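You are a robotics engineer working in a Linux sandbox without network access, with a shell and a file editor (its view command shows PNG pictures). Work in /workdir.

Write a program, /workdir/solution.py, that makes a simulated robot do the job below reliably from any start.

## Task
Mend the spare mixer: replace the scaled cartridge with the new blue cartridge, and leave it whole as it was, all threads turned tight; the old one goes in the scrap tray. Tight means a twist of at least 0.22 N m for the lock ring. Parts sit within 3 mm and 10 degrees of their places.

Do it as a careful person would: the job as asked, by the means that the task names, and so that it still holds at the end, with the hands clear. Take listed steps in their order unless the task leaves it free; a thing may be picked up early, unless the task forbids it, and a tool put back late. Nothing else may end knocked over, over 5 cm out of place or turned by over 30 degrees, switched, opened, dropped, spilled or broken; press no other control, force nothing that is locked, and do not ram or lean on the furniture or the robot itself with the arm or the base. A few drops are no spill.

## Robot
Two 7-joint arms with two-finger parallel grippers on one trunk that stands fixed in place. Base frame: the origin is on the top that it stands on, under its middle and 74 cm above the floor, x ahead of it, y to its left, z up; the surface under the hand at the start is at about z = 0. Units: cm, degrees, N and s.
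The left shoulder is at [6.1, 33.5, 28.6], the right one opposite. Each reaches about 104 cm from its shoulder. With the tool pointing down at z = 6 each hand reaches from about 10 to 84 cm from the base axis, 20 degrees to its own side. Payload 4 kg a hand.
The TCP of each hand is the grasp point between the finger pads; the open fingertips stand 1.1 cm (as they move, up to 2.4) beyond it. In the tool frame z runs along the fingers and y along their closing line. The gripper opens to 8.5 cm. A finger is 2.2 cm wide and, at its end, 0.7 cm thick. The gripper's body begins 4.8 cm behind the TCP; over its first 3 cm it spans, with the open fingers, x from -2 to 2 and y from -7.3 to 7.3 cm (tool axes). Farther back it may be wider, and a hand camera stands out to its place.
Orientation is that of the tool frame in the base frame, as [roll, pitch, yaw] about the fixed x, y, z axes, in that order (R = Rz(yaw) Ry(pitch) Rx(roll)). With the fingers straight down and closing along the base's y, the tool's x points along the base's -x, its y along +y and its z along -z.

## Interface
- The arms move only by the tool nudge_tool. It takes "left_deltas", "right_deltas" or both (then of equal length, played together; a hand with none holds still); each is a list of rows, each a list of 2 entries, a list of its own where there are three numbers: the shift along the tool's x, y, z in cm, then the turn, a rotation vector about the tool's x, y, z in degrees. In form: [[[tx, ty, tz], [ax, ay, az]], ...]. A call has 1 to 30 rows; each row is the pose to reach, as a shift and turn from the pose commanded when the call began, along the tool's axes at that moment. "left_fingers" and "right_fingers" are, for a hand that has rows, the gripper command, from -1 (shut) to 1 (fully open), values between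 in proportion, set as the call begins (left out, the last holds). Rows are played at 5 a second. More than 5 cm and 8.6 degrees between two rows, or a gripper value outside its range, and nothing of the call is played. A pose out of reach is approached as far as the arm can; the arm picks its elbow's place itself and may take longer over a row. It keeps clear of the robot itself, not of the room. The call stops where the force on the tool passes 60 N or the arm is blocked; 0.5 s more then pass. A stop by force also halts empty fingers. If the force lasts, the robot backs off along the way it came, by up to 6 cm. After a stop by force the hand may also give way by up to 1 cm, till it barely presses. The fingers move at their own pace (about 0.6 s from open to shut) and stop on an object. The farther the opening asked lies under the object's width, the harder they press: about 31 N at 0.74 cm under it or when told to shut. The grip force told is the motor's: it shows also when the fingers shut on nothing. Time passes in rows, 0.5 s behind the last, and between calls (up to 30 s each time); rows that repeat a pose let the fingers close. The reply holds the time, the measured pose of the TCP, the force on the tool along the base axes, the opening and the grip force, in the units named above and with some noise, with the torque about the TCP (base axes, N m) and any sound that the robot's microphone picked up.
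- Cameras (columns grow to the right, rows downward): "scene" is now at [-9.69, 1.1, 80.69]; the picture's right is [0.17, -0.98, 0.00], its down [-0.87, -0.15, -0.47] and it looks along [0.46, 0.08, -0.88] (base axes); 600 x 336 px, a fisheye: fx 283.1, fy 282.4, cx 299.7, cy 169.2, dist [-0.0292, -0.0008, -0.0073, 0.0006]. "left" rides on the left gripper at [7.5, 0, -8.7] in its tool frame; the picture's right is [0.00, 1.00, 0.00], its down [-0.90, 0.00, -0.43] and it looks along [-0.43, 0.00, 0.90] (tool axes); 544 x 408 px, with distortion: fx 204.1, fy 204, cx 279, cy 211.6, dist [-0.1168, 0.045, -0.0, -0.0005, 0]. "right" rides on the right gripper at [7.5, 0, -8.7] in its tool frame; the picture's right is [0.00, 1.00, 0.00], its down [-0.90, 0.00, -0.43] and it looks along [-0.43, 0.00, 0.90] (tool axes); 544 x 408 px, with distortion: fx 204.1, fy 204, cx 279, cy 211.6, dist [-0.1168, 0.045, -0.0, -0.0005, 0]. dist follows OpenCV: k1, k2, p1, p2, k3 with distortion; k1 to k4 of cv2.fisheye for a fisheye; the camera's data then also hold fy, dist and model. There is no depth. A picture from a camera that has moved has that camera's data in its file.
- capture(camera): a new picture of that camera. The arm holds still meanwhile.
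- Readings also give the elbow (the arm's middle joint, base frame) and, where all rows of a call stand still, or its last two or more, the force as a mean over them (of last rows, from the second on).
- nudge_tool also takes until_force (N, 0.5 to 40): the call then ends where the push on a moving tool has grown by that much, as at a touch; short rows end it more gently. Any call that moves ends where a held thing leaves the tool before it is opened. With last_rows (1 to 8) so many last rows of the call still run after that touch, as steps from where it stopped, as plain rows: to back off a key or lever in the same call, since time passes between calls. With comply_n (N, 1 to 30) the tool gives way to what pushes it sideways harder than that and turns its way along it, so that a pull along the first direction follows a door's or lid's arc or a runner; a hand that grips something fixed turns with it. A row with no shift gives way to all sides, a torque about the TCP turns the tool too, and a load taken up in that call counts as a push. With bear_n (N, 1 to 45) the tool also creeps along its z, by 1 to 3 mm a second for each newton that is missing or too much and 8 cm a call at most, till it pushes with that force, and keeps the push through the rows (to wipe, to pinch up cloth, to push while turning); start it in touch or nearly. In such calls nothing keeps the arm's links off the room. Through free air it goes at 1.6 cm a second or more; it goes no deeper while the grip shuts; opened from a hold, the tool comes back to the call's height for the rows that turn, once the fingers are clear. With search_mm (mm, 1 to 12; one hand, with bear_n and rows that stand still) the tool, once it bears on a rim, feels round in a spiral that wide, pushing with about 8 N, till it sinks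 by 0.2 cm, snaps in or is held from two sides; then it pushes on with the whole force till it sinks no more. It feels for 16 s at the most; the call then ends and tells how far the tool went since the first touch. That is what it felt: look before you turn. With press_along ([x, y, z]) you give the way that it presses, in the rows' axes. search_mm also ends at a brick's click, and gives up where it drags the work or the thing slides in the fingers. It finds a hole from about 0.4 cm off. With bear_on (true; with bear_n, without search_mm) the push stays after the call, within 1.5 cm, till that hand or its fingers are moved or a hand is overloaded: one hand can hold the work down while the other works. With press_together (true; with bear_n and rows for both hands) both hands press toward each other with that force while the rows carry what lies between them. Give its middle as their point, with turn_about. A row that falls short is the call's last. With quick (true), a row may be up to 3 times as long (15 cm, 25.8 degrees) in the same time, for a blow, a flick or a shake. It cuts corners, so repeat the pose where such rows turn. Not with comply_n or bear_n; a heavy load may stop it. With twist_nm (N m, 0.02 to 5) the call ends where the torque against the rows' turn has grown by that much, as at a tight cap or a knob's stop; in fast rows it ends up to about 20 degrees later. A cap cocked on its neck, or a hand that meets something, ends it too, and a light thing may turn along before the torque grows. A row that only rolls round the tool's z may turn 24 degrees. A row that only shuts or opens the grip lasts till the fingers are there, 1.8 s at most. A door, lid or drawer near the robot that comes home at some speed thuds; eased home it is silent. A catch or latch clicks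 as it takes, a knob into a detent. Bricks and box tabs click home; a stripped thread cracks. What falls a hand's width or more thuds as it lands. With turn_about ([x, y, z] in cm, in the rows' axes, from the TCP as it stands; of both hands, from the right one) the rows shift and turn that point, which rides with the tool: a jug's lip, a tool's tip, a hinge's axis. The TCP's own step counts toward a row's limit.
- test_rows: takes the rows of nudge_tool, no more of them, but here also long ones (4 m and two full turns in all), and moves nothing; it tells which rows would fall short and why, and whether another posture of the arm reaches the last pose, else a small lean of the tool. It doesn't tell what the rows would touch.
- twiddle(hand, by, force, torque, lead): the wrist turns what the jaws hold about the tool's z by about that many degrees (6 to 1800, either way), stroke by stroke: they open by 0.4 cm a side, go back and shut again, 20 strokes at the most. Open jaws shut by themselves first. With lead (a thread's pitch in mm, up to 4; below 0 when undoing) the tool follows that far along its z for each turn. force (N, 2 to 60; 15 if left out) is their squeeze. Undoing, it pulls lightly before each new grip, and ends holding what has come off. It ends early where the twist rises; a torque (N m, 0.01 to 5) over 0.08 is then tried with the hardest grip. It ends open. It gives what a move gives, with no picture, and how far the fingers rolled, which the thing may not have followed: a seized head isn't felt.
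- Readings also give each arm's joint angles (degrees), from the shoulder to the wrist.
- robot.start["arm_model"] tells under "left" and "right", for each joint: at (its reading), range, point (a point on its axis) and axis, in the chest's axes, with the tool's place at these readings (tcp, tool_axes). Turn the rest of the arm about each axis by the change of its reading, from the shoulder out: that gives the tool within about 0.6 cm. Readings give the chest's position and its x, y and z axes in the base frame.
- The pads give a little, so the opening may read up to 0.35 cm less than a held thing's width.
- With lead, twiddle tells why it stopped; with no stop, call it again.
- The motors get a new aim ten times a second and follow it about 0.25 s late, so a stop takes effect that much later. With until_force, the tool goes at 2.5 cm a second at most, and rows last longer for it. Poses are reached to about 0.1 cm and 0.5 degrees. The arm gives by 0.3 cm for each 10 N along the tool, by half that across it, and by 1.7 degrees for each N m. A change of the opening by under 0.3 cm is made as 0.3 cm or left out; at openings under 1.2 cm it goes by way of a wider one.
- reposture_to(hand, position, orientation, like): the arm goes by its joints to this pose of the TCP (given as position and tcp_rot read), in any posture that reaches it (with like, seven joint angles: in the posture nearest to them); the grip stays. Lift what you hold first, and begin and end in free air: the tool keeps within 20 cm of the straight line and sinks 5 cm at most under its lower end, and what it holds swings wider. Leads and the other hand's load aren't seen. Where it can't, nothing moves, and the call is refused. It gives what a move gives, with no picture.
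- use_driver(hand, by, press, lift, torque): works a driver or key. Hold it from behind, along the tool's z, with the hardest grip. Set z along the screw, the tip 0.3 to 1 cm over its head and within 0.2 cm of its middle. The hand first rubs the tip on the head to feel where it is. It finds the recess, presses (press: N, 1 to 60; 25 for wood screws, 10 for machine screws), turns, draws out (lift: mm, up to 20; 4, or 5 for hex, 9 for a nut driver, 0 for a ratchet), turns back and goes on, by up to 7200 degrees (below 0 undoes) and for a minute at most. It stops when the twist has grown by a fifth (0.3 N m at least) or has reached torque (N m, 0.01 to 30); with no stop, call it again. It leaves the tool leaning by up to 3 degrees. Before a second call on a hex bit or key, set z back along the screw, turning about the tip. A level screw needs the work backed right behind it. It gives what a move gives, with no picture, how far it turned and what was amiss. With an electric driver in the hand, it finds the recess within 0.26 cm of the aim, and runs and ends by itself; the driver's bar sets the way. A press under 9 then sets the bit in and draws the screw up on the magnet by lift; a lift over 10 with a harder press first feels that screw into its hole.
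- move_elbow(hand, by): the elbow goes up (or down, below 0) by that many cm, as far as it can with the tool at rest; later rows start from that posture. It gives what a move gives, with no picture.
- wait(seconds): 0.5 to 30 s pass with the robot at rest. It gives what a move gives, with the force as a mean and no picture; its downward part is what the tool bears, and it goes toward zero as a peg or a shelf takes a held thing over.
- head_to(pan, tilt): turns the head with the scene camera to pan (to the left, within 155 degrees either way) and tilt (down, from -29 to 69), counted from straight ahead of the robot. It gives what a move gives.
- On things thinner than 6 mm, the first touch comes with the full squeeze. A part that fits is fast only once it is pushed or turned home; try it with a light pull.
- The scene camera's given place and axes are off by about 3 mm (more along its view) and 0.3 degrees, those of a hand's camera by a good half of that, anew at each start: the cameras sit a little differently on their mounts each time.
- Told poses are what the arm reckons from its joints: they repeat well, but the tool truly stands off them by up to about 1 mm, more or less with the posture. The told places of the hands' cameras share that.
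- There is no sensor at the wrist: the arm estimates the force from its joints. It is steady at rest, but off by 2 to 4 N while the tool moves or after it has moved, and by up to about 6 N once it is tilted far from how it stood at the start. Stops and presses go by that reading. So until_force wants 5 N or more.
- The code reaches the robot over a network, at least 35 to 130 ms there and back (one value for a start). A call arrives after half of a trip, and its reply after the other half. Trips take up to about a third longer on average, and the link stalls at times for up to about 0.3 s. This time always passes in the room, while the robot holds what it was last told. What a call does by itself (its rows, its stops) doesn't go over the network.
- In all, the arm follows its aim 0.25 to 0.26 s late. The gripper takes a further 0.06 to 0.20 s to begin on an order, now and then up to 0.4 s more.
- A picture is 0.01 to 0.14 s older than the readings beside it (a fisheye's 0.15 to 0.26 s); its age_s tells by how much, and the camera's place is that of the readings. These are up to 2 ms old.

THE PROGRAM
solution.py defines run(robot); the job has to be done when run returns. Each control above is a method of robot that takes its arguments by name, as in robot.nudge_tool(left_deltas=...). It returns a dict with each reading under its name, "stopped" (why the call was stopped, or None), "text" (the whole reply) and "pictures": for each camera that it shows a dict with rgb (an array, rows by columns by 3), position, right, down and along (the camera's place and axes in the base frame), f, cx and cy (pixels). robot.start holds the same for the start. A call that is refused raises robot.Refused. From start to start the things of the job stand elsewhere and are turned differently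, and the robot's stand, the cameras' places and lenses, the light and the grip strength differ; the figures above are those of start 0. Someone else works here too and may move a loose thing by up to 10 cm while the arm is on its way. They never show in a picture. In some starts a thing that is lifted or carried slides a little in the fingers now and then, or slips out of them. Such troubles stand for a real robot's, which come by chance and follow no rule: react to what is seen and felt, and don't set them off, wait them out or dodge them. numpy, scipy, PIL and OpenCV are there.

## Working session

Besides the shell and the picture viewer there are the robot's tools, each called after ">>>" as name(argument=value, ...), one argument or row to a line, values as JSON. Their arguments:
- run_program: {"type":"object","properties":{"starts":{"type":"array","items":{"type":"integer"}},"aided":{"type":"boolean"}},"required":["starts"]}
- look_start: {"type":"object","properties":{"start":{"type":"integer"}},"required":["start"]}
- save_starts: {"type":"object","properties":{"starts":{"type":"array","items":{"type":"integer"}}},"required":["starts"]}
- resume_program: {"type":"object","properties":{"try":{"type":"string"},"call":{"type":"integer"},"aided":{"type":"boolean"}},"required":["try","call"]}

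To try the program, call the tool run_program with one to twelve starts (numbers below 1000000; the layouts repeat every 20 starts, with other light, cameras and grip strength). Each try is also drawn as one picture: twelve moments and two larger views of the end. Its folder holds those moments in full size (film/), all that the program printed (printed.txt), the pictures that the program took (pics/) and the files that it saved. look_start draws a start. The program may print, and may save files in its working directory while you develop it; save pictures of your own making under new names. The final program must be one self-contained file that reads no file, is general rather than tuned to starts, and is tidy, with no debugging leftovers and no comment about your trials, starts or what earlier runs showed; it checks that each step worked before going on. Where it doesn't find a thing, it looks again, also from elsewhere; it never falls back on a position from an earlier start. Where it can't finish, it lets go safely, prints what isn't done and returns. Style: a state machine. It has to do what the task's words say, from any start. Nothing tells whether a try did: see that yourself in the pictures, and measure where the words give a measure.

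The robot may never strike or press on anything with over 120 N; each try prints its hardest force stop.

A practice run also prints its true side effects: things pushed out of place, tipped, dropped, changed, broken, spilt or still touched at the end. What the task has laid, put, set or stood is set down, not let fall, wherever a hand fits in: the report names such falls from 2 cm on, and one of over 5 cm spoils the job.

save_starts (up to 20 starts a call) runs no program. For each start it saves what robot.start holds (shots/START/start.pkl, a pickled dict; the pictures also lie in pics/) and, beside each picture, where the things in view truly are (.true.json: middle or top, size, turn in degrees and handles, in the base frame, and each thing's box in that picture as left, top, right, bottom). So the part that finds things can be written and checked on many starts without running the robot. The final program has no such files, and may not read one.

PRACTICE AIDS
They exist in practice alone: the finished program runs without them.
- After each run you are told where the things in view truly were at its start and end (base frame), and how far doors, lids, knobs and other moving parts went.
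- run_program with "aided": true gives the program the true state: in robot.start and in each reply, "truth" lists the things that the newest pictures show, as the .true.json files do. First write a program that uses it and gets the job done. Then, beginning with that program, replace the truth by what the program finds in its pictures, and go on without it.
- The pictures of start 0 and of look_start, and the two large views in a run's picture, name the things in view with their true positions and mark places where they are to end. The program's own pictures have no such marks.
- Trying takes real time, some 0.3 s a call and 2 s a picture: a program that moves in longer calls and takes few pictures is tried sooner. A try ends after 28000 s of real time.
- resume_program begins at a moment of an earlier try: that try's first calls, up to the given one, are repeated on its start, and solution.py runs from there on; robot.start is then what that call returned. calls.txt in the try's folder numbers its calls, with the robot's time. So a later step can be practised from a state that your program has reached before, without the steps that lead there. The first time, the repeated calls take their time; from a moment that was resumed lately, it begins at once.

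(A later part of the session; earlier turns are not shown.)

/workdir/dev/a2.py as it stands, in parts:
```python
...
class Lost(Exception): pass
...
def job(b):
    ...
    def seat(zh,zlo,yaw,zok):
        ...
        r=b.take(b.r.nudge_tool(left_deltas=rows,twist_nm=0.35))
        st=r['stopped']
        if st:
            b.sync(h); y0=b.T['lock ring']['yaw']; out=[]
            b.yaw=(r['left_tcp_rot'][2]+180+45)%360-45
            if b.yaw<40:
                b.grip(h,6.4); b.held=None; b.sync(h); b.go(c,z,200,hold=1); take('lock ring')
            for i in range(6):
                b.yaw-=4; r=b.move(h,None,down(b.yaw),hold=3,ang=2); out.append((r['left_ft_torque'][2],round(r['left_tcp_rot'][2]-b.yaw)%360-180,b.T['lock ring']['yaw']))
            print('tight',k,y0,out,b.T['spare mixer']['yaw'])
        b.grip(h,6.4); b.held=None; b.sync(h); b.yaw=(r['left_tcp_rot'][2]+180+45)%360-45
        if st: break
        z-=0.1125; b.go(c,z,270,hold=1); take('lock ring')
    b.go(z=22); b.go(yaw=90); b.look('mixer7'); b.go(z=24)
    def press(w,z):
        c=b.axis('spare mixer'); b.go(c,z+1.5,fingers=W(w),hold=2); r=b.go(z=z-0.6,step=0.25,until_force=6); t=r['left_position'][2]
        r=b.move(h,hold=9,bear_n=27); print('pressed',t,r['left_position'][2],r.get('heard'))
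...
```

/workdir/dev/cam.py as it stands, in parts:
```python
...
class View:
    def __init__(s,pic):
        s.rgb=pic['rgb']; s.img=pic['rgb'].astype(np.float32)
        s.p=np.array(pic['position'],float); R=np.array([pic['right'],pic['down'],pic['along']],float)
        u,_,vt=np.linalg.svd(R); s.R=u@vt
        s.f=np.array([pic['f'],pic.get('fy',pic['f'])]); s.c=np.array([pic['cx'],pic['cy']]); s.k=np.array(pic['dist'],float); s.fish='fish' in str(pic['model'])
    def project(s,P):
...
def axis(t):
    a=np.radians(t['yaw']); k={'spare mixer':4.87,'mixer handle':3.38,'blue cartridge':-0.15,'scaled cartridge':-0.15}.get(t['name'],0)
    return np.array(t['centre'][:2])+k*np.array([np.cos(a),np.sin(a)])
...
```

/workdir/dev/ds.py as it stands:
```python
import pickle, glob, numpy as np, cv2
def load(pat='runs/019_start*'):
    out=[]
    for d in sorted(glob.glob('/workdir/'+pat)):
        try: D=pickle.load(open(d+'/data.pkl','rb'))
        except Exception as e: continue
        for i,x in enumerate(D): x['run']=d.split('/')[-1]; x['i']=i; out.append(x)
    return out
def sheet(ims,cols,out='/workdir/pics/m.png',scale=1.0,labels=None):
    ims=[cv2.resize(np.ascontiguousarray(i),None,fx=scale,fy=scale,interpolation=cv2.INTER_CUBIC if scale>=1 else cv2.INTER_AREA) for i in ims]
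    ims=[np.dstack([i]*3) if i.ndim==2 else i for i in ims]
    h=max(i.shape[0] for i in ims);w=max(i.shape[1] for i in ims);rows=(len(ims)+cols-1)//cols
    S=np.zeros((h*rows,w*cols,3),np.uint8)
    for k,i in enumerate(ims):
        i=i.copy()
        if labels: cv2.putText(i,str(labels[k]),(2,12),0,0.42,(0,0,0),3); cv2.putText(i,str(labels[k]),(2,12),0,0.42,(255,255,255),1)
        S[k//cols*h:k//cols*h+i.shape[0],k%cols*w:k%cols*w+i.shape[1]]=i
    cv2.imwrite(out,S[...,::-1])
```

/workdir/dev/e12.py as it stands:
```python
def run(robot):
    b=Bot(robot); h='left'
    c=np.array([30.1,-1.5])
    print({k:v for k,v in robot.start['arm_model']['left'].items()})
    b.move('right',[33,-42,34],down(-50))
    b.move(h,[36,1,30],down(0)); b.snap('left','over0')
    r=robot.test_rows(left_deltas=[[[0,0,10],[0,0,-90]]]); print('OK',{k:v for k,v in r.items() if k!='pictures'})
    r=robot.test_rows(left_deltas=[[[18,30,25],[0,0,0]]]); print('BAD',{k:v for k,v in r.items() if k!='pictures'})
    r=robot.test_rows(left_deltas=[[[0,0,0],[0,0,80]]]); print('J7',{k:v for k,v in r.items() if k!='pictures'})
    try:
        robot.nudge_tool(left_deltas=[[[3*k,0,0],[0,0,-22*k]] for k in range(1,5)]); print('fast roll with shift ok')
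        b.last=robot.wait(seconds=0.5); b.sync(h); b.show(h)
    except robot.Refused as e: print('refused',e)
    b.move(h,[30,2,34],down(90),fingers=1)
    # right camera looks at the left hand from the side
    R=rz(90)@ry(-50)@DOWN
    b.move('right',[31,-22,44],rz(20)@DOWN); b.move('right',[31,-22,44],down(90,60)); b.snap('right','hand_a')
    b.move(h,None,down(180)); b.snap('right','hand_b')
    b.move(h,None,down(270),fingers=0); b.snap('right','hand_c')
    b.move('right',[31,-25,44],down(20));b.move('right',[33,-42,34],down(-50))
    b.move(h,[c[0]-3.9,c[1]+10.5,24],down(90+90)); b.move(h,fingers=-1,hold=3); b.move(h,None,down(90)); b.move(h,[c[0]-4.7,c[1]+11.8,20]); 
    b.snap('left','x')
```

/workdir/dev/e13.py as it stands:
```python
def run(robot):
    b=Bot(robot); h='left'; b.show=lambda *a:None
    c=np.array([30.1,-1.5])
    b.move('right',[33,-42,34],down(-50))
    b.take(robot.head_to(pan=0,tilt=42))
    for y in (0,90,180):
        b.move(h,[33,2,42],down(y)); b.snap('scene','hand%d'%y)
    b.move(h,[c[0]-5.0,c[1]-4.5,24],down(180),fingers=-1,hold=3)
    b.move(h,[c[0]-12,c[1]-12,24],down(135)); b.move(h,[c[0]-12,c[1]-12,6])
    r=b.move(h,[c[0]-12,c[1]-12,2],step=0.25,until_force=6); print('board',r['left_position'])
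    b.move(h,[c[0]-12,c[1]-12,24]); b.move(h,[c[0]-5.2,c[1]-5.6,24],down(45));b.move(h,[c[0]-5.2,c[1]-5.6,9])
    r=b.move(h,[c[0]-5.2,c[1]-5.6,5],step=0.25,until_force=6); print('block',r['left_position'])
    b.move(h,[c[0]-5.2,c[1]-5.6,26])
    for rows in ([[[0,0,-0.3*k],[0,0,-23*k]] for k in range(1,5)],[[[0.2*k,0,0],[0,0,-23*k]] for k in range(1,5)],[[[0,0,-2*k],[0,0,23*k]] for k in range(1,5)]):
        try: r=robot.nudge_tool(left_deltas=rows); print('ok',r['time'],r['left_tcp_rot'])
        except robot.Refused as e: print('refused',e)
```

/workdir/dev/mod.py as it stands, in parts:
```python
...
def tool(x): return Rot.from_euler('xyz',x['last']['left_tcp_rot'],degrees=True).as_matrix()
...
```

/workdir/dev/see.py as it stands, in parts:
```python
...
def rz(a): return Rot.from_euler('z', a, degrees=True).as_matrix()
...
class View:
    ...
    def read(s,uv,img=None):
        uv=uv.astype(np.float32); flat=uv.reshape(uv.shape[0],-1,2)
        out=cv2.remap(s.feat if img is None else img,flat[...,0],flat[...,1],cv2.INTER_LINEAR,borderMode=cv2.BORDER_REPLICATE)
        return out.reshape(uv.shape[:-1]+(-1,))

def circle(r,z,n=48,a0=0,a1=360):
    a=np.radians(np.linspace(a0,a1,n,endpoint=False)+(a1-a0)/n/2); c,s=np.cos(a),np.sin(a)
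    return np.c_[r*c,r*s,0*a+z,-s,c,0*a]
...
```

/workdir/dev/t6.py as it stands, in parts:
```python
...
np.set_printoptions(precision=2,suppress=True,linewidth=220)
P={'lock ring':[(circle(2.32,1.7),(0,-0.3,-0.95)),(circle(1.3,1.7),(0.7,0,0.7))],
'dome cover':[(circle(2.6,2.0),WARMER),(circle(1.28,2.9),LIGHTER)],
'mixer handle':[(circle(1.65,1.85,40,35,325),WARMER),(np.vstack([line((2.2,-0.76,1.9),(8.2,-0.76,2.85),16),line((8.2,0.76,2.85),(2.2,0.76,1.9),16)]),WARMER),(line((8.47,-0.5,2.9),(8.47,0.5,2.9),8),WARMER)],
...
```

View /workdir/pics/m.png

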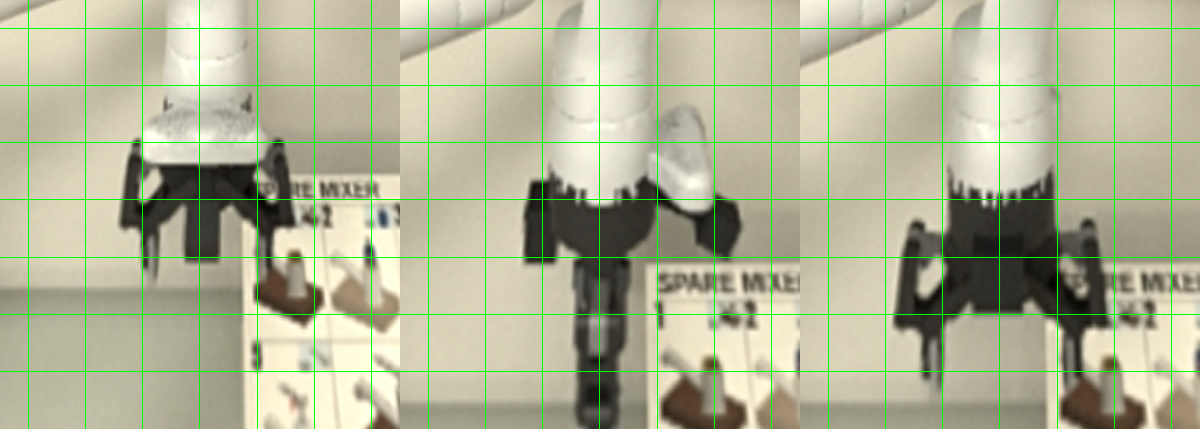

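```bash
cd /workdir/dev; cat > t7.py <<'E'
from ds import *
from mod import *
from cam import axis
np.set_printoptions(precision=3,suppress=True,linewidth=220)
D=load(); CAL=pickle.load(open('cal.pkl','rb'))
def balance(rgb):
    px=cv2.blur(rgb.astype(np.float32),(5,5))[::3,::3].reshape(-1,3)
    px=px[(px.min(1)>35)&(px.max(1)<245)]
    ch=np.log(px/px[:,1:2]); m=np.median(ch[ch[:,0]-ch[:,2]<np.percentile(ch[:,0]-ch[:,2],60)],0)
    for _ in range(3): m=np.median(ch[np.abs(ch-m).max(1)<0.08],0)
    lum=np.median(px[np.abs(ch-m).max(1)<0.08,1])
    return np.exp(-m),lum
G={}
for x in D:
    if x['tag']=='mixer0':
        G[x['run']],l=balance(x['pic']['rgb']); e=[y for y in D if y['run']==x['run'] and y['tag'] in('scene','end')]
        print(x['run'],G[x['run']],round(l),[balance(y['pic']['rgb']) for y in e])
pickle.dump(G,open('gain.pkl','wb'))
def zone(v,c,z,r0,r1):
    P=np.vstack([circle(r,z)[:,:3] for r in np.linspace(r0,r1,4)])+[*c,0]
    return np.median(v.read(v.project(P)[None])[0],0)
for st in range(1,7):
    Z=[]
    for x in D:
        if x['tag']=='nadir mixer%d'%st:
            c,b,_=CAL[x['run']]; v=View(x['pic'],tool(x)@b,G[x['run']]); c=axis(x['known']['spare mixer'])
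            Z.append(np.r_[zone(v,c,16.5,0.8,1.1),zone(v,c,15.5,1.45,1.65),zone(v,c,15.5,1.92,2.15)])
    Z=np.array(Z); print(st,len(Z)); print('  ',Z.min(0)); print('  ',Z.max(0))
E
python3 t7.py
```

```text
019_start10 [0.961 1.    1.156] 144 [(array([0.987, 1.   , 1.155], dtype=float32), np.float32(139.32)), (array([0.958, 1.   , 1.156], dtype=float32), np.float32(142.6))]
019_start11 [0.984 1.    1.091] 114 [(array([0.966, 1.   , 1.103], dtype=float32), np.float32(102.48)), (array([0.979, 1.   , 1.093], dtype=float32), np.float32(110.96))]
019_start12 [0.968 1.    1.129] 113 [(array([0.996, 1.   , 1.104], dtype=float32), np.float32(108.2))]
019_start13 [1.045 1.    1.088] 129 [(array([0.975, 1.   , 1.103], dtype=float32), np.float32(117.76)), (array([1.032, 1.   , 1.088], dtype=float32), np.float32(123.4))]
019_start14 [1.021 1.    1.118] 119 [(array([0.927, 1.   , 1.183], dtype=float32), np.float32(130.84))]
019_start15 [0.968 1.    1.131] 113 [(array([0.928, 1.   , 1.15 ], dtype=float32), np.float32(115.4)), (array([0.959, 1.   , 1.13 ], dtype=float32), np.float32(111.96))]
019_start16 [0.967 1.    1.111] 127 [(array([0.993, 1.   , 1.088], dtype=float32), np.float32(119.72)), (array([0.963, 1.   , 1.113], dtype=float32), np.float32(113.56))]
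019_start17 [0.98  1.    1.115] 122 [(array([0.926, 1.   , 1.127], dtype=float32), np.float32(133.12)), (array([0.975, 1.   , 1.116], dtype=float32), np.float32(123.32))]
019_start18 [0.985 1.    1.162] 122 [(array([0.98 , 1.   , 1.122], dtype=float32), np.float32(107.72)), (array([0.974, 1.   , 1.167], dtype=float32), np.float32(108.32))]
019_start19 [1.088 1.    1.054] 127 [(array([0.996, 1.   , 1.092], dtype=float32), np.float32(116.96)), (array([1.075, 1.   , 1.058], dtype=float32), np.float32(111.72))]
019_start8 [0.984 1.    1.082] 121 [(array([0.99 , 1.   , 1.057], dtype=float32), np.float32(107.92)), (array([0.982, 1.   , 1.082], dtype=float32), np.float32(123.28))]
019_start9 [0.966 1.    1.083] 116 [(array([0.93 , 1.   , 1.142], dtype=float32), np.float32(112.56)), (array([0.962, 1.   , 1.083], dtype=float32), np.float32(120.44))]
1 24
   [ 5.428  0.008 -0.002  5.517  0.002 -0.003  5.655 -0.003 -0.004]
   [ 5.717  0.021  0.002  5.823  0.011  0.001  5.968  0.004 -0.001]
2 24
   [ 4.861  0.108  0.005  5.321  0.021  0.     5.436  0.006 -0.002]
   [5.379 0.126 0.009 5.606 0.037 0.005 5.714 0.02  0.002]
3 24
   [4.973 0.119 0.006 4.889 0.338 0.065 5.069 0.353 0.069]
   [5.428 0.138 0.012 5.206 0.369 0.071 5.32  0.38  0.076]
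4 22
   [4.805 0.119 0.007 4.781 0.119 0.007 4.828 0.266 0.045]
   [5.345 0.151 0.013 5.274 0.148 0.011 5.068 0.303 0.053]
5 20
   [4.079 0.017 0.002 4.507 0.068 0.01  4.924 0.276 0.047]
   [4.504 0.073 0.011 4.826 0.115 0.017 5.18  0.316 0.057]
6 20
   [ 4.887 -0.344 -0.046  4.647 -0.339 -0.048  4.845  0.244  0.042]
   [ 5.509 -0.287 -0.038  5.389 -0.296 -0.041  5.136  0.293  0.053]
```

```bash
cd /workdir/dev; ls ../runs/019_start8 ../runs/019_start8/pics | head -20; head -5 ../runs/019_start8/calls.txt | cut -c1-200; cat > t8.py <<'E'
from ds import *
from mod import *
from cam import axis
np.set_printoptions(precision=2,suppress=True,linewidth=220)
D=load(); CAL=pickle.load(open('cal.pkl','rb')); G=pickle.load(open('gain.pkl','rb'))
def polar(v,c,z,radii,step=0.5):
    a=np.radians(np.arange(0,360,step)); r=np.array(radii)[:,None]
    P=np.dstack([c[0]+r*np.cos(a),c[1]+r*np.sin(a),0*r+0*a+z]); uv=v.project(P)
    return v.read(uv),uv
ims=[]
for x in D:
    if x['run']=='019_start10' and x['tag'] in('nadir mixer1','nadir mixer4'):
        c,b,_=CAL[x['run']]; v=View(x['pic'],tool(x)@b,G[x['run']])
        X,Y=np.meshgrid(np.arange(-5,18,0.06),np.arange(4,-4,-0.06)); P=np.dstack([c[0]-Y,c[1]+X,0*X+13.0]); uv=v.project(P)
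        ims.append(v.read(uv,v.rgb)); ims.append(np.clip(v.read(uv)[...,1]*1200,0,255).astype(np.uint8))
k=0
for x in D:
    if x['tag']=='nadir blue cartridge' and k<4:
        k+=1; c,b,_=CAL[x['run']]; v=View(x['pic'],tool(x)@b,G[x['run']]); t=x['known']['blue cartridge']; c=axis(t); print(v.p,c,t['yaw'])
        X,Y=np.meshgrid(np.arange(-3,3,0.045),np.arange(3,-3,-0.045)); P=np.dstack([X,Y,0*X])@rz(t['yaw']).T+[*c,4.6]; uv=v.project(P)
        ims.append(np.hstack([v.read(uv,v.rgb),np.dstack([np.clip(128+v.read(uv)[...,1]*300,0,255).astype(np.uint8)]*3)]))
sheet(ims,2)
E
python3 t8.py
```

```text
../runs/019_start8:
calls.txt
data.pkl
film
film.png
pics
printed.txt
solution.py

../runs/019_start8/pics:
000_left.json
000_left.png
000_right.json
000_right.png
000_scene.json
000_scene.png
003_scene.json
003_scene.png
005_left.json
005_left.png
1 1.4 s head_to
2 4.3 s nudge_tool
3 4.4 s capture
4 7.3 s nudge_tool
5 7.4 s capture
[29.82 28.02 22.18] [29.86 28.05] -21.0
[33.13 21.66 22.1 ] [33.02 21.45] 98.0
[30.   28.51 22.  ] [30.12 28.21] 145.0
[35.78 34.95 22.13] [35.65 34.99] 178.0
```

View /workdir/pics/m.png

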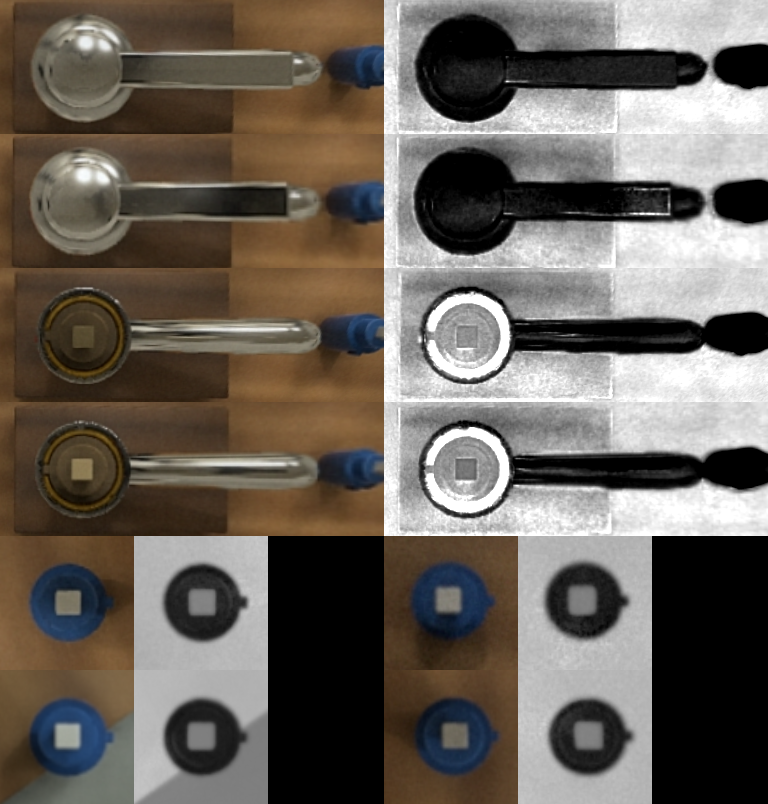

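```bash
cd /workdir/dev; cat > sol.py <<'E'
"""Swap the cartridge of a single-lever mixer.

The left arm does the work, guided by the camera on its hand. After every step it
looks down into the mixer, and the part that it sees on top decides the next state.

Lengths are in cm and angles in degrees. A pose is [x, y, z, yaw, tilt]: a frame with
z up, tilted about its y and then turned about the vertical. A part's frame sits at
the foot of its axis, with x along the spout once it is home. The hand's frame sits
at the TCP, with z up the wrist and the camera on the side of -x.
"""
from collections import Counter
from dataclasses import dataclass
from typing import Callable

import cv2
import numpy as np
from scipy.ndimage import gaussian_filter1d
from scipy.spatial.transform import Rotation

X, Y, Z, YAW, TILT = range(5)


class Trouble(Exception):
    """A step did not work."""


# ---------------------------------------------------------------- geometry

def make_pose(xy, z=0.0, yaw=0.0, tilt=0.0):
    return np.array([xy[X], xy[Y], z, yaw, tilt], float)


def raised(pose, by):
    return pose + [0, 0, by, 0, 0]


def at_height(pose, z):
    return raised(pose, z - pose[Z])


def frame(pose):
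    return Rotation.from_euler("yz", [pose[TILT], pose[YAW]], degrees=True).as_matrix()


def angles_of(axes):
    return np.degrees(np.arctan2([-axes[0, 1], -axes[2, 0]], [axes[1, 1], axes[2, 2]]))


def place(pose, points):
    return np.asarray(points, float) @ frame(pose).T + pose[:3]


def wrap(angle, low=-180):
    return (angle - low) % 360 + low


def bearing(vector):
    return np.degrees(np.arctan2(vector[Y], vector[X]))


def apart(a, b):
    return np.hypot(a[X] - b[X], a[Y] - b[Y])


@dataclass
class Box:
    """An upright prism on a rectangle with rounded corners. Its pose lies in its top."""
    pose: np.ndarray
    half: tuple = (0.0, 0.0)
    rounding: float = 0.0
    depth: float = 0.0

    def outside(self, points):
        """How far points lie outside it, seen from above; below zero within."""
        local = (np.asarray(points)[..., :2] - self.pose[:2]) @ frame(self.pose)[:2, :2]
        over = np.abs(local) - self.half
        within = np.minimum(over.max(-1), 0)
        return np.linalg.norm(np.maximum(over, 0), axis=-1) + within - self.rounding

    def corners(self, margin=0.0):
        rim = arc(self.rounding + margin + 1e-3, 0, count=16)[:, :3]
        rim += np.sign(rim) * [*self.half, 0]
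        return place(self.pose, np.vstack([rim, rim - [0, 0, self.depth]]))


# An edge is a row of points with their tangents, run with the inside on its left.

def arc(radius, z, start=0, end=360, count=48):
    turn = np.radians(start + (end - start) * (np.arange(count) + 0.5) / count)
    cos, sin = np.cos(turn), np.sin(turn)
    return np.c_[radius * cos, radius * sin, 0 * turn + z, -sin, cos, 0 * turn]


def line(start, end, count):
    way = np.subtract(end, start)
    points = start + (np.arange(count)[:, None] + 0.5) / count * way
    return np.c_[points, np.tile(way / np.linalg.norm(way), (count, 1))]


def square(half, z):
    side = line((half, -0.7 * half, z), (half, 0.7 * half, z), 6).reshape(-1, 3)
    turns = [make_pose((0, 0), yaw=yaw) for yaw in (0, 90, 180, 270)]
    return np.vstack([place(turn, side).reshape(-1, 6) for turn in turns])


# ---------------------------------------------------------------- colours

LIGHT, WARMTH, GREEN = range(3)


def is_chrome(colour):
    return (np.abs(colour[..., WARMTH]) < 0.06) & (np.abs(colour[..., GREEN]) < 0.02)


def is_brass(colour):
    return (colour[..., WARMTH] > 0.2) & (colour[..., GREEN] > 0.035)


def is_blue(colour):
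    return colour[..., WARMTH] < -0.1


def is_red(colour):
    return colour[..., GREEN] < -0.08


def is_wood(colour):
    return colour[..., WARMTH] > 0.13


def is_scale(colour):
    return (np.abs(colour[..., WARMTH] - 0.11) < 0.055) & (colour[..., GREEN] > 0.002)


def white_balance(rgb):
    """Gains that turn the room's prevailing grey into a neutral mid grey."""
    pixels = cv2.blur(rgb.astype(np.float32), (5, 5))[::3, ::3].reshape(-1, 3)
    pixels = pixels[(pixels.min(1) > 35) & (pixels.max(1) < 245)]
    tint = np.log(pixels / pixels[:, 1:2])
    warmth = tint[:, 0] - tint[:, 2]
    grey = warmth < np.percentile(warmth, 60)
    for _ in range(3):
        grey = np.abs(tint - np.median(tint[grey], 0)).max(1) < 0.08
    return 120 / np.median(pixels[grey], 0)


# How the colour changes across an edge, going outward.
ANY = (0, 0, 0)
WARMER = (0, 1, 0)
LIGHTER = (1, 0, 0)
OFF_CHROME = (-0.4, 0.9, 0)
OFF_BRASS = (0, -0.5, -0.8)
ONTO_BRASS = (0, 0.5, 0.8)


# ---------------------------------------------------------------- the things

@dataclass(frozen=True, eq=False)
class Part:
    name: str
    colour: Callable
    area: float             # seen from above
    shape: tuple            # cylinders as (x, bottom, top, radius)
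    edges: tuple            # what shows from above when it stands loose
    width: float            # where it is gripped
    grip: float             # the TCP's height over its foot
    seat: float             # its foot's height when it is home
    entry: float            # how far above the seat it first meets the mixer
    caught: float           # up to this far above the seat it cannot fall off
    probe: tuple            # opening, and the TCP's height with the fingertips on it at home
    grip_turns: tuple = ()  # the hand's yaw against its own; any, if it is round
    rests: tuple = ((0.0, 0.0),)    # its foot's lift and its tilt on a level top


CARTRIDGE = dict(
    area=9.6, shape=((0, 0, 3.6, 1.9), (0, 3.6, 4.9, 1.25), (0, 4.9, 6.8, 0.65)),
    edges=((arc(1.71, 3.6, -160, 160, 60), WARMER), (square(0.46, 6.8), ANY)),
    width=0.9, grip=7.4, seat=11.75, entry=3.5, caught=2.0, probe=(0.0, 20.9),
    grip_turns=(0, 90, 180, 270))
OLD = Part("scaled cartridge", is_scale, **CARTRIDGE)
BLUE = Part("blue cartridge", is_blue, **CARTRIDGE)
RING = Part(
    "lock ring", is_brass, area=18.0, shape=((0, 0, 1.7, 2.45),),
    edges=((arc(2.32, 1.7), (0, -0.3, -0.95)), (arc(1.3, 1.7), (0.7, 0, 0.7))),
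    width=4.87, grip=2.25, seat=14.1, entry=3.2, caught=2.2, probe=(3.2, 18.1))
DOME = Part(
    "dome cover", is_chrome, area=23.0, shape=((0, 0, 2.9, 2.75),),
    edges=((arc(2.6, 2.0), WARMER), (arc(1.28, 2.9), LIGHTER)),
    width=5.5, grip=2.5, seat=13.85, entry=2.4, caught=1.35, probe=(3.0, 19.05))
HANDLE = Part(
    "handle", is_chrome, area=19.0,
    shape=((0, 0, 2.5, 1.7), (2.5, 1.0, 2.3, 1.0), (4.2, 1.4, 2.5, 1.0),
           (5.9, 1.7, 2.7, 1.0), (7.6, 2.0, 2.9, 1.0)),
    edges=((arc(1.65, 1.85, 35, 325, 40), WARMER),
           (np.vstack([line((2.2, -0.76, 1.9), (8.2, -0.76, 2.85), 16),
                       line((8.2, 0.76, 2.85), (2.2, 0.76, 1.9), 16)]), WARMER),
           (line((8.47, -0.5, 2.9), (8.47, 0.5, 2.9), 8), WARMER)),
    width=3.4, grip=2.6, seat=17.05, entry=1.6, caught=1.0, probe=(0.0, 21.63),
    grip_turns=(0, 180), rests=((0.0, 0.0), (0.55, 19.0)))
STACK = (None, BLUE, RING, DOME, HANDLE)

# The mixer's top from above, and the parts that may then be uppermost.
MIXER_TOPS = (
    (((arc(2.75, 15.95, 25, 335, 60), OFF_CHROME),), (HANDLE,)),
    (((arc(2.75, 15.95, 25, 335, 60), OFF_CHROME), (arc(1.33, 16.7), LIGHTER)), (DOME,)),
    (((arc(2.35, 15.8), OFF_BRASS), (arc(1.32, 15.8), ONTO_BRASS)), (RING,)),
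    (((arc(2.25, 15.2), OFF_BRASS), (arc(1.77, 15.2), ONTO_BRASS)), (OLD, BLUE, None)))
BOARD_TOP, BLOCK_TOP, NECK_TOP, STEM_TOP = 1.0, 5.0, 15.2, 18.6
TRAY_FLOOR, TRAY_RIM = 1.4, 3.5
PITCH, THREAD_TURN = 0.15, 1080
TIGHT = 0.3             # N m, with a margin over what is asked

FLIP = np.diag([-1.0, 1.0, -1.0])       # from the hand's frame to the tool's
CAMERA = np.array([-7.5, 0.0, 8.7])
FINGER_ROW = 235        # below this row of its pictures the hand sees itself
YAW_LOW = -45           # the wrist's whole turn begins here
STROKE = (10, 280)      # the wrist's yaws between which the ring is turned
SAFE_HEIGHT = 31.0


# ---------------------------------------------------------------- seeing

@dataclass
class Blob:
    area: float
    middle: np.ndarray
    core: np.ndarray        # the middle of the largest circle within it
    girth: float            # that circle's radius
    box: Box                # the smallest rectangle round it, x along its length


class View:
    """A picture, held as light, warmth and green, with its camera's geometry."""

    def __init__(self, picture, gain, shift=0.0):
        red, green, blue = cv2.split(picture["rgb"].astype(np.float32) * np.float32(gain))
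        total = red + green + blue + 20
        self.colour = cv2.merge([np.log(total / 380), (red - blue) / total,
                                 (green - (red + blue) / 2) / total])
        self.smooth = cv2.GaussianBlur(self.colour, (0, 0), 1.0)
        u, _, vt = np.linalg.svd([picture["right"], picture["down"], picture["along"]])
        self.axes = u @ vt
        self.position = np.add(picture["position"], shift)
        self.focal = np.array([picture["f"], picture.get("fy", picture["f"])])
        self.centre = np.array([picture["cx"], picture["cy"]])
        self.dist = picture["dist"]
        self.fisheye = "fish" in picture["model"]

    def project(self, points):
        local = (points - self.position) @ self.axes.T
        xy = local[..., :2] / np.maximum(local[..., 2:], 1e-3)
        r2, k = (xy ** 2).sum(-1, keepdims=True), self.dist
        if self.fisheye:
            r = np.sqrt(r2) + 1e-9
            t = np.arctan(r)
            xy = xy * t / r * np.polyval([k[3], k[2], k[1], k[0], 1], t * t)
        else:
            x, y = xy[..., :1], xy[..., 1:]
            skew = [2 * k[2] * x * y + k[3] * (r2 + 2 * x * x),
                    2 * k[3] * x * y + k[2] * (r2 + 2 * y * y)]
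            xy = xy * np.polyval([k[4], k[1], k[0], 1], r2) + np.concatenate(skew, -1)
        return xy * self.focal + self.centre

    def read(self, pixels, image=None):
        grid = pixels.astype(np.float32).reshape(len(pixels), -1, 2)
        values = cv2.remap(self.colour if image is None else image, grid, None, cv2.INTER_LINEAR)
        return values.reshape(pixels.shape[:-1] + (-1,))

    def colour_at(self, points):
        return self.read(self.project(points))

    def covered(self, boxes, margin=0.0):
        """The pixels that these boxes cover."""
        mask = np.zeros(self.colour.shape[:2], np.uint8)
        for box in boxes:
            pixels = self.project(box.corners(margin)).clip(-1e4, 1e4).astype(np.int32)
            cv2.fillConvexPoly(mask, cv2.convexHull(pixels), 1)
        return mask > 0

    def blobs(self, mask, z, bridge=0.3, step=0.1, reach=42):
        """The patches of a mask, laid on the level z, the largest first."""
        mask = mask.astype(np.float32)
        if not self.fisheye:
            mask[FINGER_ROW:] = 0
        origin = (self.position + self.axes[2] * (z - self.position[Z]) / self.axes[2, Z])[:2] - reach
        ticks = np.arange(0, 2 * reach, step)
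        xs, ys = np.meshgrid(ticks + origin[X], ticks + origin[Y])
        plan = np.uint8(self.read(self.project(np.dstack([xs, ys, 0 * xs + z])), mask)[..., 0] > 0.5)
        for operation, size in ((cv2.MORPH_OPEN, 0.3), (cv2.MORPH_CLOSE, bridge)):
            plan = cv2.morphologyEx(plan, operation, np.ones((int(size / step) | 1,) * 2, np.uint8))
        found = []
        for contour in cv2.findContours(plan, cv2.RETR_EXTERNAL, cv2.CHAIN_APPROX_SIMPLE)[0]:
            if cv2.contourArea(contour) * step ** 2 < 2:
                continue
            filled = cv2.drawContours(np.zeros_like(plan), [contour], 0, 1, -1)
            depth = cv2.distanceTransform(filled, cv2.DIST_L2, 5)
            middle, core = (np.argwhere(patch).mean(0)[::-1] * step + origin
                            for patch in (filled, depth > 0.95 * depth.max()))
            centre, size, yaw = cv2.minAreaRect(contour)
            pose = make_pose(np.multiply(centre, step) + origin, z, yaw + 90 * (size[1] > size[0]))
            box = Box(pose, (max(size) * step / 2, min(size) * step / 2))
            found.append(Blob(filled.sum() * step ** 2, middle, core, depth.max() * step, box))
        return sorted(found, key=lambda blob: -blob.area)

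    def edge_strength(self, pixels, along, sense, offsets):
        """How clearly an edge of the given sense shows at each offset across each point."""
        across = along @ [[0, 1], [-1, 0]]
        grid = (pixels[:, None, None] + offsets[:, None, None] * across[:, None, None]
                + np.array([[-1], [0], [1]]) * along[:, None, None])
        step = offsets[1] - offsets[0]
        slope = gaussian_filter1d(self.read(grid).mean(2), 0.7 / step, axis=1, order=1)
        slope *= np.array([1.0, 3.5, 6.0]) / step
        return np.where(sense.any(1)[:, None], np.maximum((slope * sense[:, None]).sum(2), 0),
                        np.linalg.norm(slope, axis=2))

    def fit(self, edges, pose, reach=0.8, turn=0):
        """Shift and turn a model onto the picture. Gives its pose and the share of it that shows."""
        model = np.vstack([points for points, _ in edges])
        member = np.repeat(np.eye(len(edges)), [len(points) for points, _ in edges], axis=0)
        sense = member @ [change for _, change in edges]
        free = [X, Y, YAW] if turn else [X, Y]
        each, step = np.arange(len(model)), 0.25
        pose, swell = np.array(pose, float), np.zeros(len(edges))

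        def measure(moves):
            pixels = self.project(place(pose, model[:, :3]))
            along = self.project(place(pose, model[:, :3] + 0.01 * model[:, 3:])) - pixels
            along /= np.linalg.norm(along, axis=1, keepdims=True)
            nudged = [self.project(place(pose + 0.01 * unit, model[:, :3])) for unit in np.eye(5)]
            rates = ((np.array(nudged) - pixels) * (along @ [[0, 1], [-1, 0]])).sum(2).T / 0.01
            span = int((np.abs(moves @ rates.T).max() + 5) / step)
            offsets = np.arange(-span, span + 1) * step
            return rates, offsets, self.edge_strength(pixels, along, sense, offsets)

        shifts = np.arange(-reach, reach + 0.01, 0.06)
        moves = np.stack(np.meshgrid(shifts, shifts, 0, np.arange(-turn, turn + 1), 0), -1).reshape(-1, 5)
        rates, offsets, strength = measure(moves)
        index = np.rint((moves @ rates.T - offsets[0]) / step).astype(int)
        pose += moves[np.tanh(strength / 0.15)[each, index].mean(1).argmax()]

        for _ in range(3):
            rates, offsets, strength = measure(np.zeros(5))
            inner = strength[:, 1:-1]
            peaks = inner * (inner >= strength[:, :-2]) * (inner > strength[:, 2:])
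            near = np.exp(-0.5 * ((offsets[1:-1] - (member @ swell)[:, None]) / 1.2) ** 2)
            best = (peaks * near).argmax(1) + 1
            before, top, after = (strength[each, best + k] for k in (-1, 0, 1))
            seen = offsets[best] + step / 2 * (before - after) / np.minimum(before - 2 * top + after, -1e-6)
            trust = np.tanh(top / 0.12) ** 2 * (np.abs(seen) < 3)
            system = np.c_[rates[:, free], member]
            damping = np.diag([0.01] * len(free) + [1.5] * len(edges))
            answer = np.r_[np.zeros(len(free)), swell]
            for _ in range(6):
                weighted = system.T * trust / (1 + ((seen - system @ answer) / 0.5) ** 2) ** 2
                answer = np.linalg.solve(weighted @ system + damping, weighted @ seen)
            pose[free] += answer[:len(free)]
            swell = answer[len(free):]
        good = (top > 0.06) & (np.abs(seen - system @ answer) < 0.6) & (np.abs(seen) < 2)
        return pose, np.mean(good @ member / member.sum(0))


def find_board(view):
    for blob in view.blobs(is_wood(view.smooth), BOARD_TOP, bridge=2.0, step=0.25, reach=60):
        if 22 < blob.box.half[0] < 36 and 10 < blob.box.half[1] < 18:
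            blob.box.pose[YAW] = blob.box.pose[YAW] % 180
            return blob.box
    return None


def find_tray(view):
    for blob in view.blobs(is_red(view.smooth), TRAY_RIM - 0.5, bridge=1.0):
        if 4.5 < blob.box.half[0] < 7 and 3.5 < blob.box.half[1] < 6:
            return Box(at_height(blob.box.pose, TRAY_RIM), (5.5, 4.5), depth=TRAY_RIM - BOARD_TOP)
    return None


def find_mixer(view, board):
    """The mixer's rough pose: a metal disc with the spout for a tail."""
    metal = is_chrome(view.smooth) | is_brass(view.smooth)
    inland = Box(board.pose, np.subtract(board.half, 1.0))
    for blob in view.blobs(metal & view.covered([inland]), NECK_TOP):
        if 2.0 < blob.girth < 3.8 and blob.box.half[0] > 6:
            return make_pose(blob.core, yaw=bearing(blob.middle - blob.core))
    return None


def uppermost(view, mixer):
    """Tell the part on top of the mixer by the colours round its axis."""
    def zone(z, inner, outer):
        rings = [arc(radius, z)[:, :3] for radius in np.linspace(inner, outer, 4)]
        return np.median(view.colour_at(place(mixer, np.vstack(rings))), 0)

    collar, body, neck = zone(16.5, 0.8, 1.1), zone(15.5, 1.45, 1.65), zone(15.5, 1.92, 2.15)
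    if neck[WARMTH] < 0.15:
        return HANDLE if is_chrome(collar) else DOME
    if is_brass(body):
        return RING
    if is_blue(collar):
        return BLUE
    return OLD if collar[LIGHT] - neck[LIGHT] > -0.35 else None


def read_mixer(view, guess):
    """The mixer's pose and its uppermost part, from a picture taken straight above it."""
    fits = [(*view.fit(edges, guess), parts) for edges, parts in MIXER_TOPS]
    for pose, quality, parts in sorted(fits, key=lambda fitted: -fitted[1]):
        part = uppermost(view, pose)
        if quality > 0.45 and part in parts:
            along, across = np.meshgrid(np.linspace(4, 11, 30), np.linspace(-1.8, 1.8, 61))
            for _ in range(5):
                warmth = view.colour_at(place(pose, np.dstack([along, across, 0 * along + 13])))[..., WARMTH]
                spout = np.clip((0.09 - warmth) / 0.04, 0, 1)
                pose[YAW] += bearing([(spout * along).sum(), (spout * across).sum()])
            if 0.3 < spout.mean() < 0.8:
                return pose, part
    return None


def key_yaw(view, pose):
    """The yaw of a standing blue cartridge, whose key points away from the spout."""
    level = make_pose(pose, pose[Z])
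    rims = [arc(radius, 3.6, count=360)[:, :3] for radius in (1.86, 1.93, 2.0)]
    warmth = view.colour_at(place(level, rims))[..., WARMTH]
    blueness = np.clip(-warmth / 0.15, 0, 1).mean(0)
    return gaussian_filter1d(blueness, 5, mode="wrap").argmax() + 0.5 - 180


def read_part(view, part, guess):
    """A standing part's pose and how well it fits, from a picture taken straight above it."""
    if part is BLUE:
        guess = view.fit(part.edges[:1], guess)[0]
        guess[YAW] = key_yaw(view, guess)
    turn = 8 if part.grip_turns else 0
    rests = [make_pose(guess, guess[Z] + lift, guess[YAW], tilt) for lift, tilt in part.rests]
    return max((view.fit(part.edges, rest, turn=turn) for rest in rests), key=lambda fitted: fitted[1])


# ---------------------------------------------------------------- moving

class Arm:
    """One arm, steered by poses of its hand."""

    def __init__(self, robot, side):
        self.robot, self.side, self.reply = robot, side, robot.start

    def reading(self, name):
        return self.reply[f"{self.side}_{name}"]

    @property
    def opening(self):
        return self.reading("opening")

    @property
    def tool(self):
        return Rotation.from_euler("xyz", self.reading("tcp_rot"), degrees=True).as_matrix()

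    @property
    def pose(self):
        yaw, tilt = angles_of(self.tool @ FLIP)
        return np.r_[self.reading("position"), wrap(yaw, YAW_LOW), tilt]

    def rows(self, poses):
        rows, last = [], np.zeros(3)
        for pose in poses:
            turn = Rotation.from_matrix(self.tool.T @ frame(pose) @ FLIP).as_rotvec(degrees=True)
            long_way = turn * (1 - 360 / max(np.linalg.norm(turn), 1e-9))
            if turn @ last < 0 and np.linalg.norm(long_way - last) < np.linalg.norm(turn - last):
                turn = long_way
            rows.append([(self.tool.T @ (pose[:3] - self.pose[:3])).tolist(), turn.tolist()])
            last = turn
        return rows

    def way(self, goals, step, turn):
        """The poses along straight legs to the goals, with a pause at each corner."""
        poses, here = [], self.pose
        for goal in goals:
            leg = goal - here
            count = max(np.linalg.norm(leg[:3]) / step, (np.linalg.norm(leg[3:]) + 1) / turn)
            poses += [*np.linspace(here, goal, int(count) + 2)[1:], goal]
            here = goal
        return poses

    def play(self, rows, opening=None, **options):
        """Play rows. Gives why the call was stopped, if it was."""
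        options[f"{self.side}_deltas"] = rows
        if opening is not None:
            options[f"{self.side}_fingers"] = float(np.clip(opening / 4.25 - 1, -1, 1))
        self.reply = self.robot.nudge_tool(**options)
        return self.reply["stopped"]

    def follow(self, goals, step=4.0, **options):
        poses = self.way(goals, step, 8.0)
        for first in range(0, len(poses), 30):
            if self.play(self.rows(poses[first:first + 30]), **options):
                break
        return self.reply["stopped"]

    def stay(self, rows=3, **options):
        return self.play([[[0, 0, 0], [0, 0, 0]]] * rows, **options)

    def roll(self, angle, rate, pitch=0.0, rest=0, **options):
        """Turn the hand about its own axis, rising along a thread of this pitch."""
        turns = np.linspace(0, angle, int(abs(angle) / rate) + 2)[1:].tolist() + [angle] * rest
        return self.play([[[0, 0, -pitch * turn / 360], [0, 0, -turn]] for turn in turns], **options)

    def can_follow(self, goals):
        rows = self.rows(self.way(goals, 50.0, 80.0))
        return "every row is in reach" in self.robot.test_rows(**{f"{self.side}_deltas": rows})


def hand_discs(opening):
    """The hand's undersides, as level discs (x, y, z, radius) in its frame."""
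    side = opening / 2
    finger = [(-0.7, side + 0.45, -2.3, 0.5), (0.7, side + 0.45, -2.3, 0.5),
              (0, side + 1.2, 3.0, 1.9), (0, 4.6, 5.5, 2.0), (-6, 2.2, 10.5, 2.5)]
    body = [(0, 0, 4.8, 3.0), (0, 0, 7.5, 4.2), (4.2, 0, 8.0, 2.0), (-8.3, 0, 8.0, 2.0),
            (0, 0, 14, 4.5), (0, 0, 22, 5.0)]
    return np.vstack([finger, np.multiply(finger, [1, -1, 1, 1]), body])


def boxes_of(part, pose):
    """Upright cylinders round a part."""
    boxes = []
    for x, bottom, top, radius in part.shape:
        foot, head = place(pose, [(x, 0, bottom), (x, 0, top)])
        bulge = radius * abs(np.sin(np.radians(pose[TILT])))
        middle = make_pose((foot + head) / 2, head[Z] + bulge, pose[YAW])
        boxes.append(Box(middle, (apart(foot, head) / 2, 0), radius, head[Z] - foot[Z] + 2 * bulge))
    return boxes


def clearance(poses, discs, boxes):
    """The least gap between discs that ride on these poses and the boxes."""
    points = np.array([place(pose, discs[:, :3]) for pose in poses])
    low = points[..., Z] - np.outer(np.abs(np.sin(np.radians(np.array(poses)[:, TILT]))), discs[:, 3])
    return min(np.maximum(box.outside(points) - discs[:, 3], low - box.pose[Z]).min() for box in boxes)


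class Hold:
    """How a part sits in the hand."""

    def __init__(self, part, pose, hand, width):
        self.part, self.width = part, width
        self.axes = frame(hand).T @ frame(pose)
        self.offset = frame(hand).T @ (pose[:3] - hand[:3]) * [1, 0, 1]
        self.discs = np.array([[*(self.axes @ (x, 0, bottom) + self.offset), radius]
                               for x, bottom, _, radius in part.shape])

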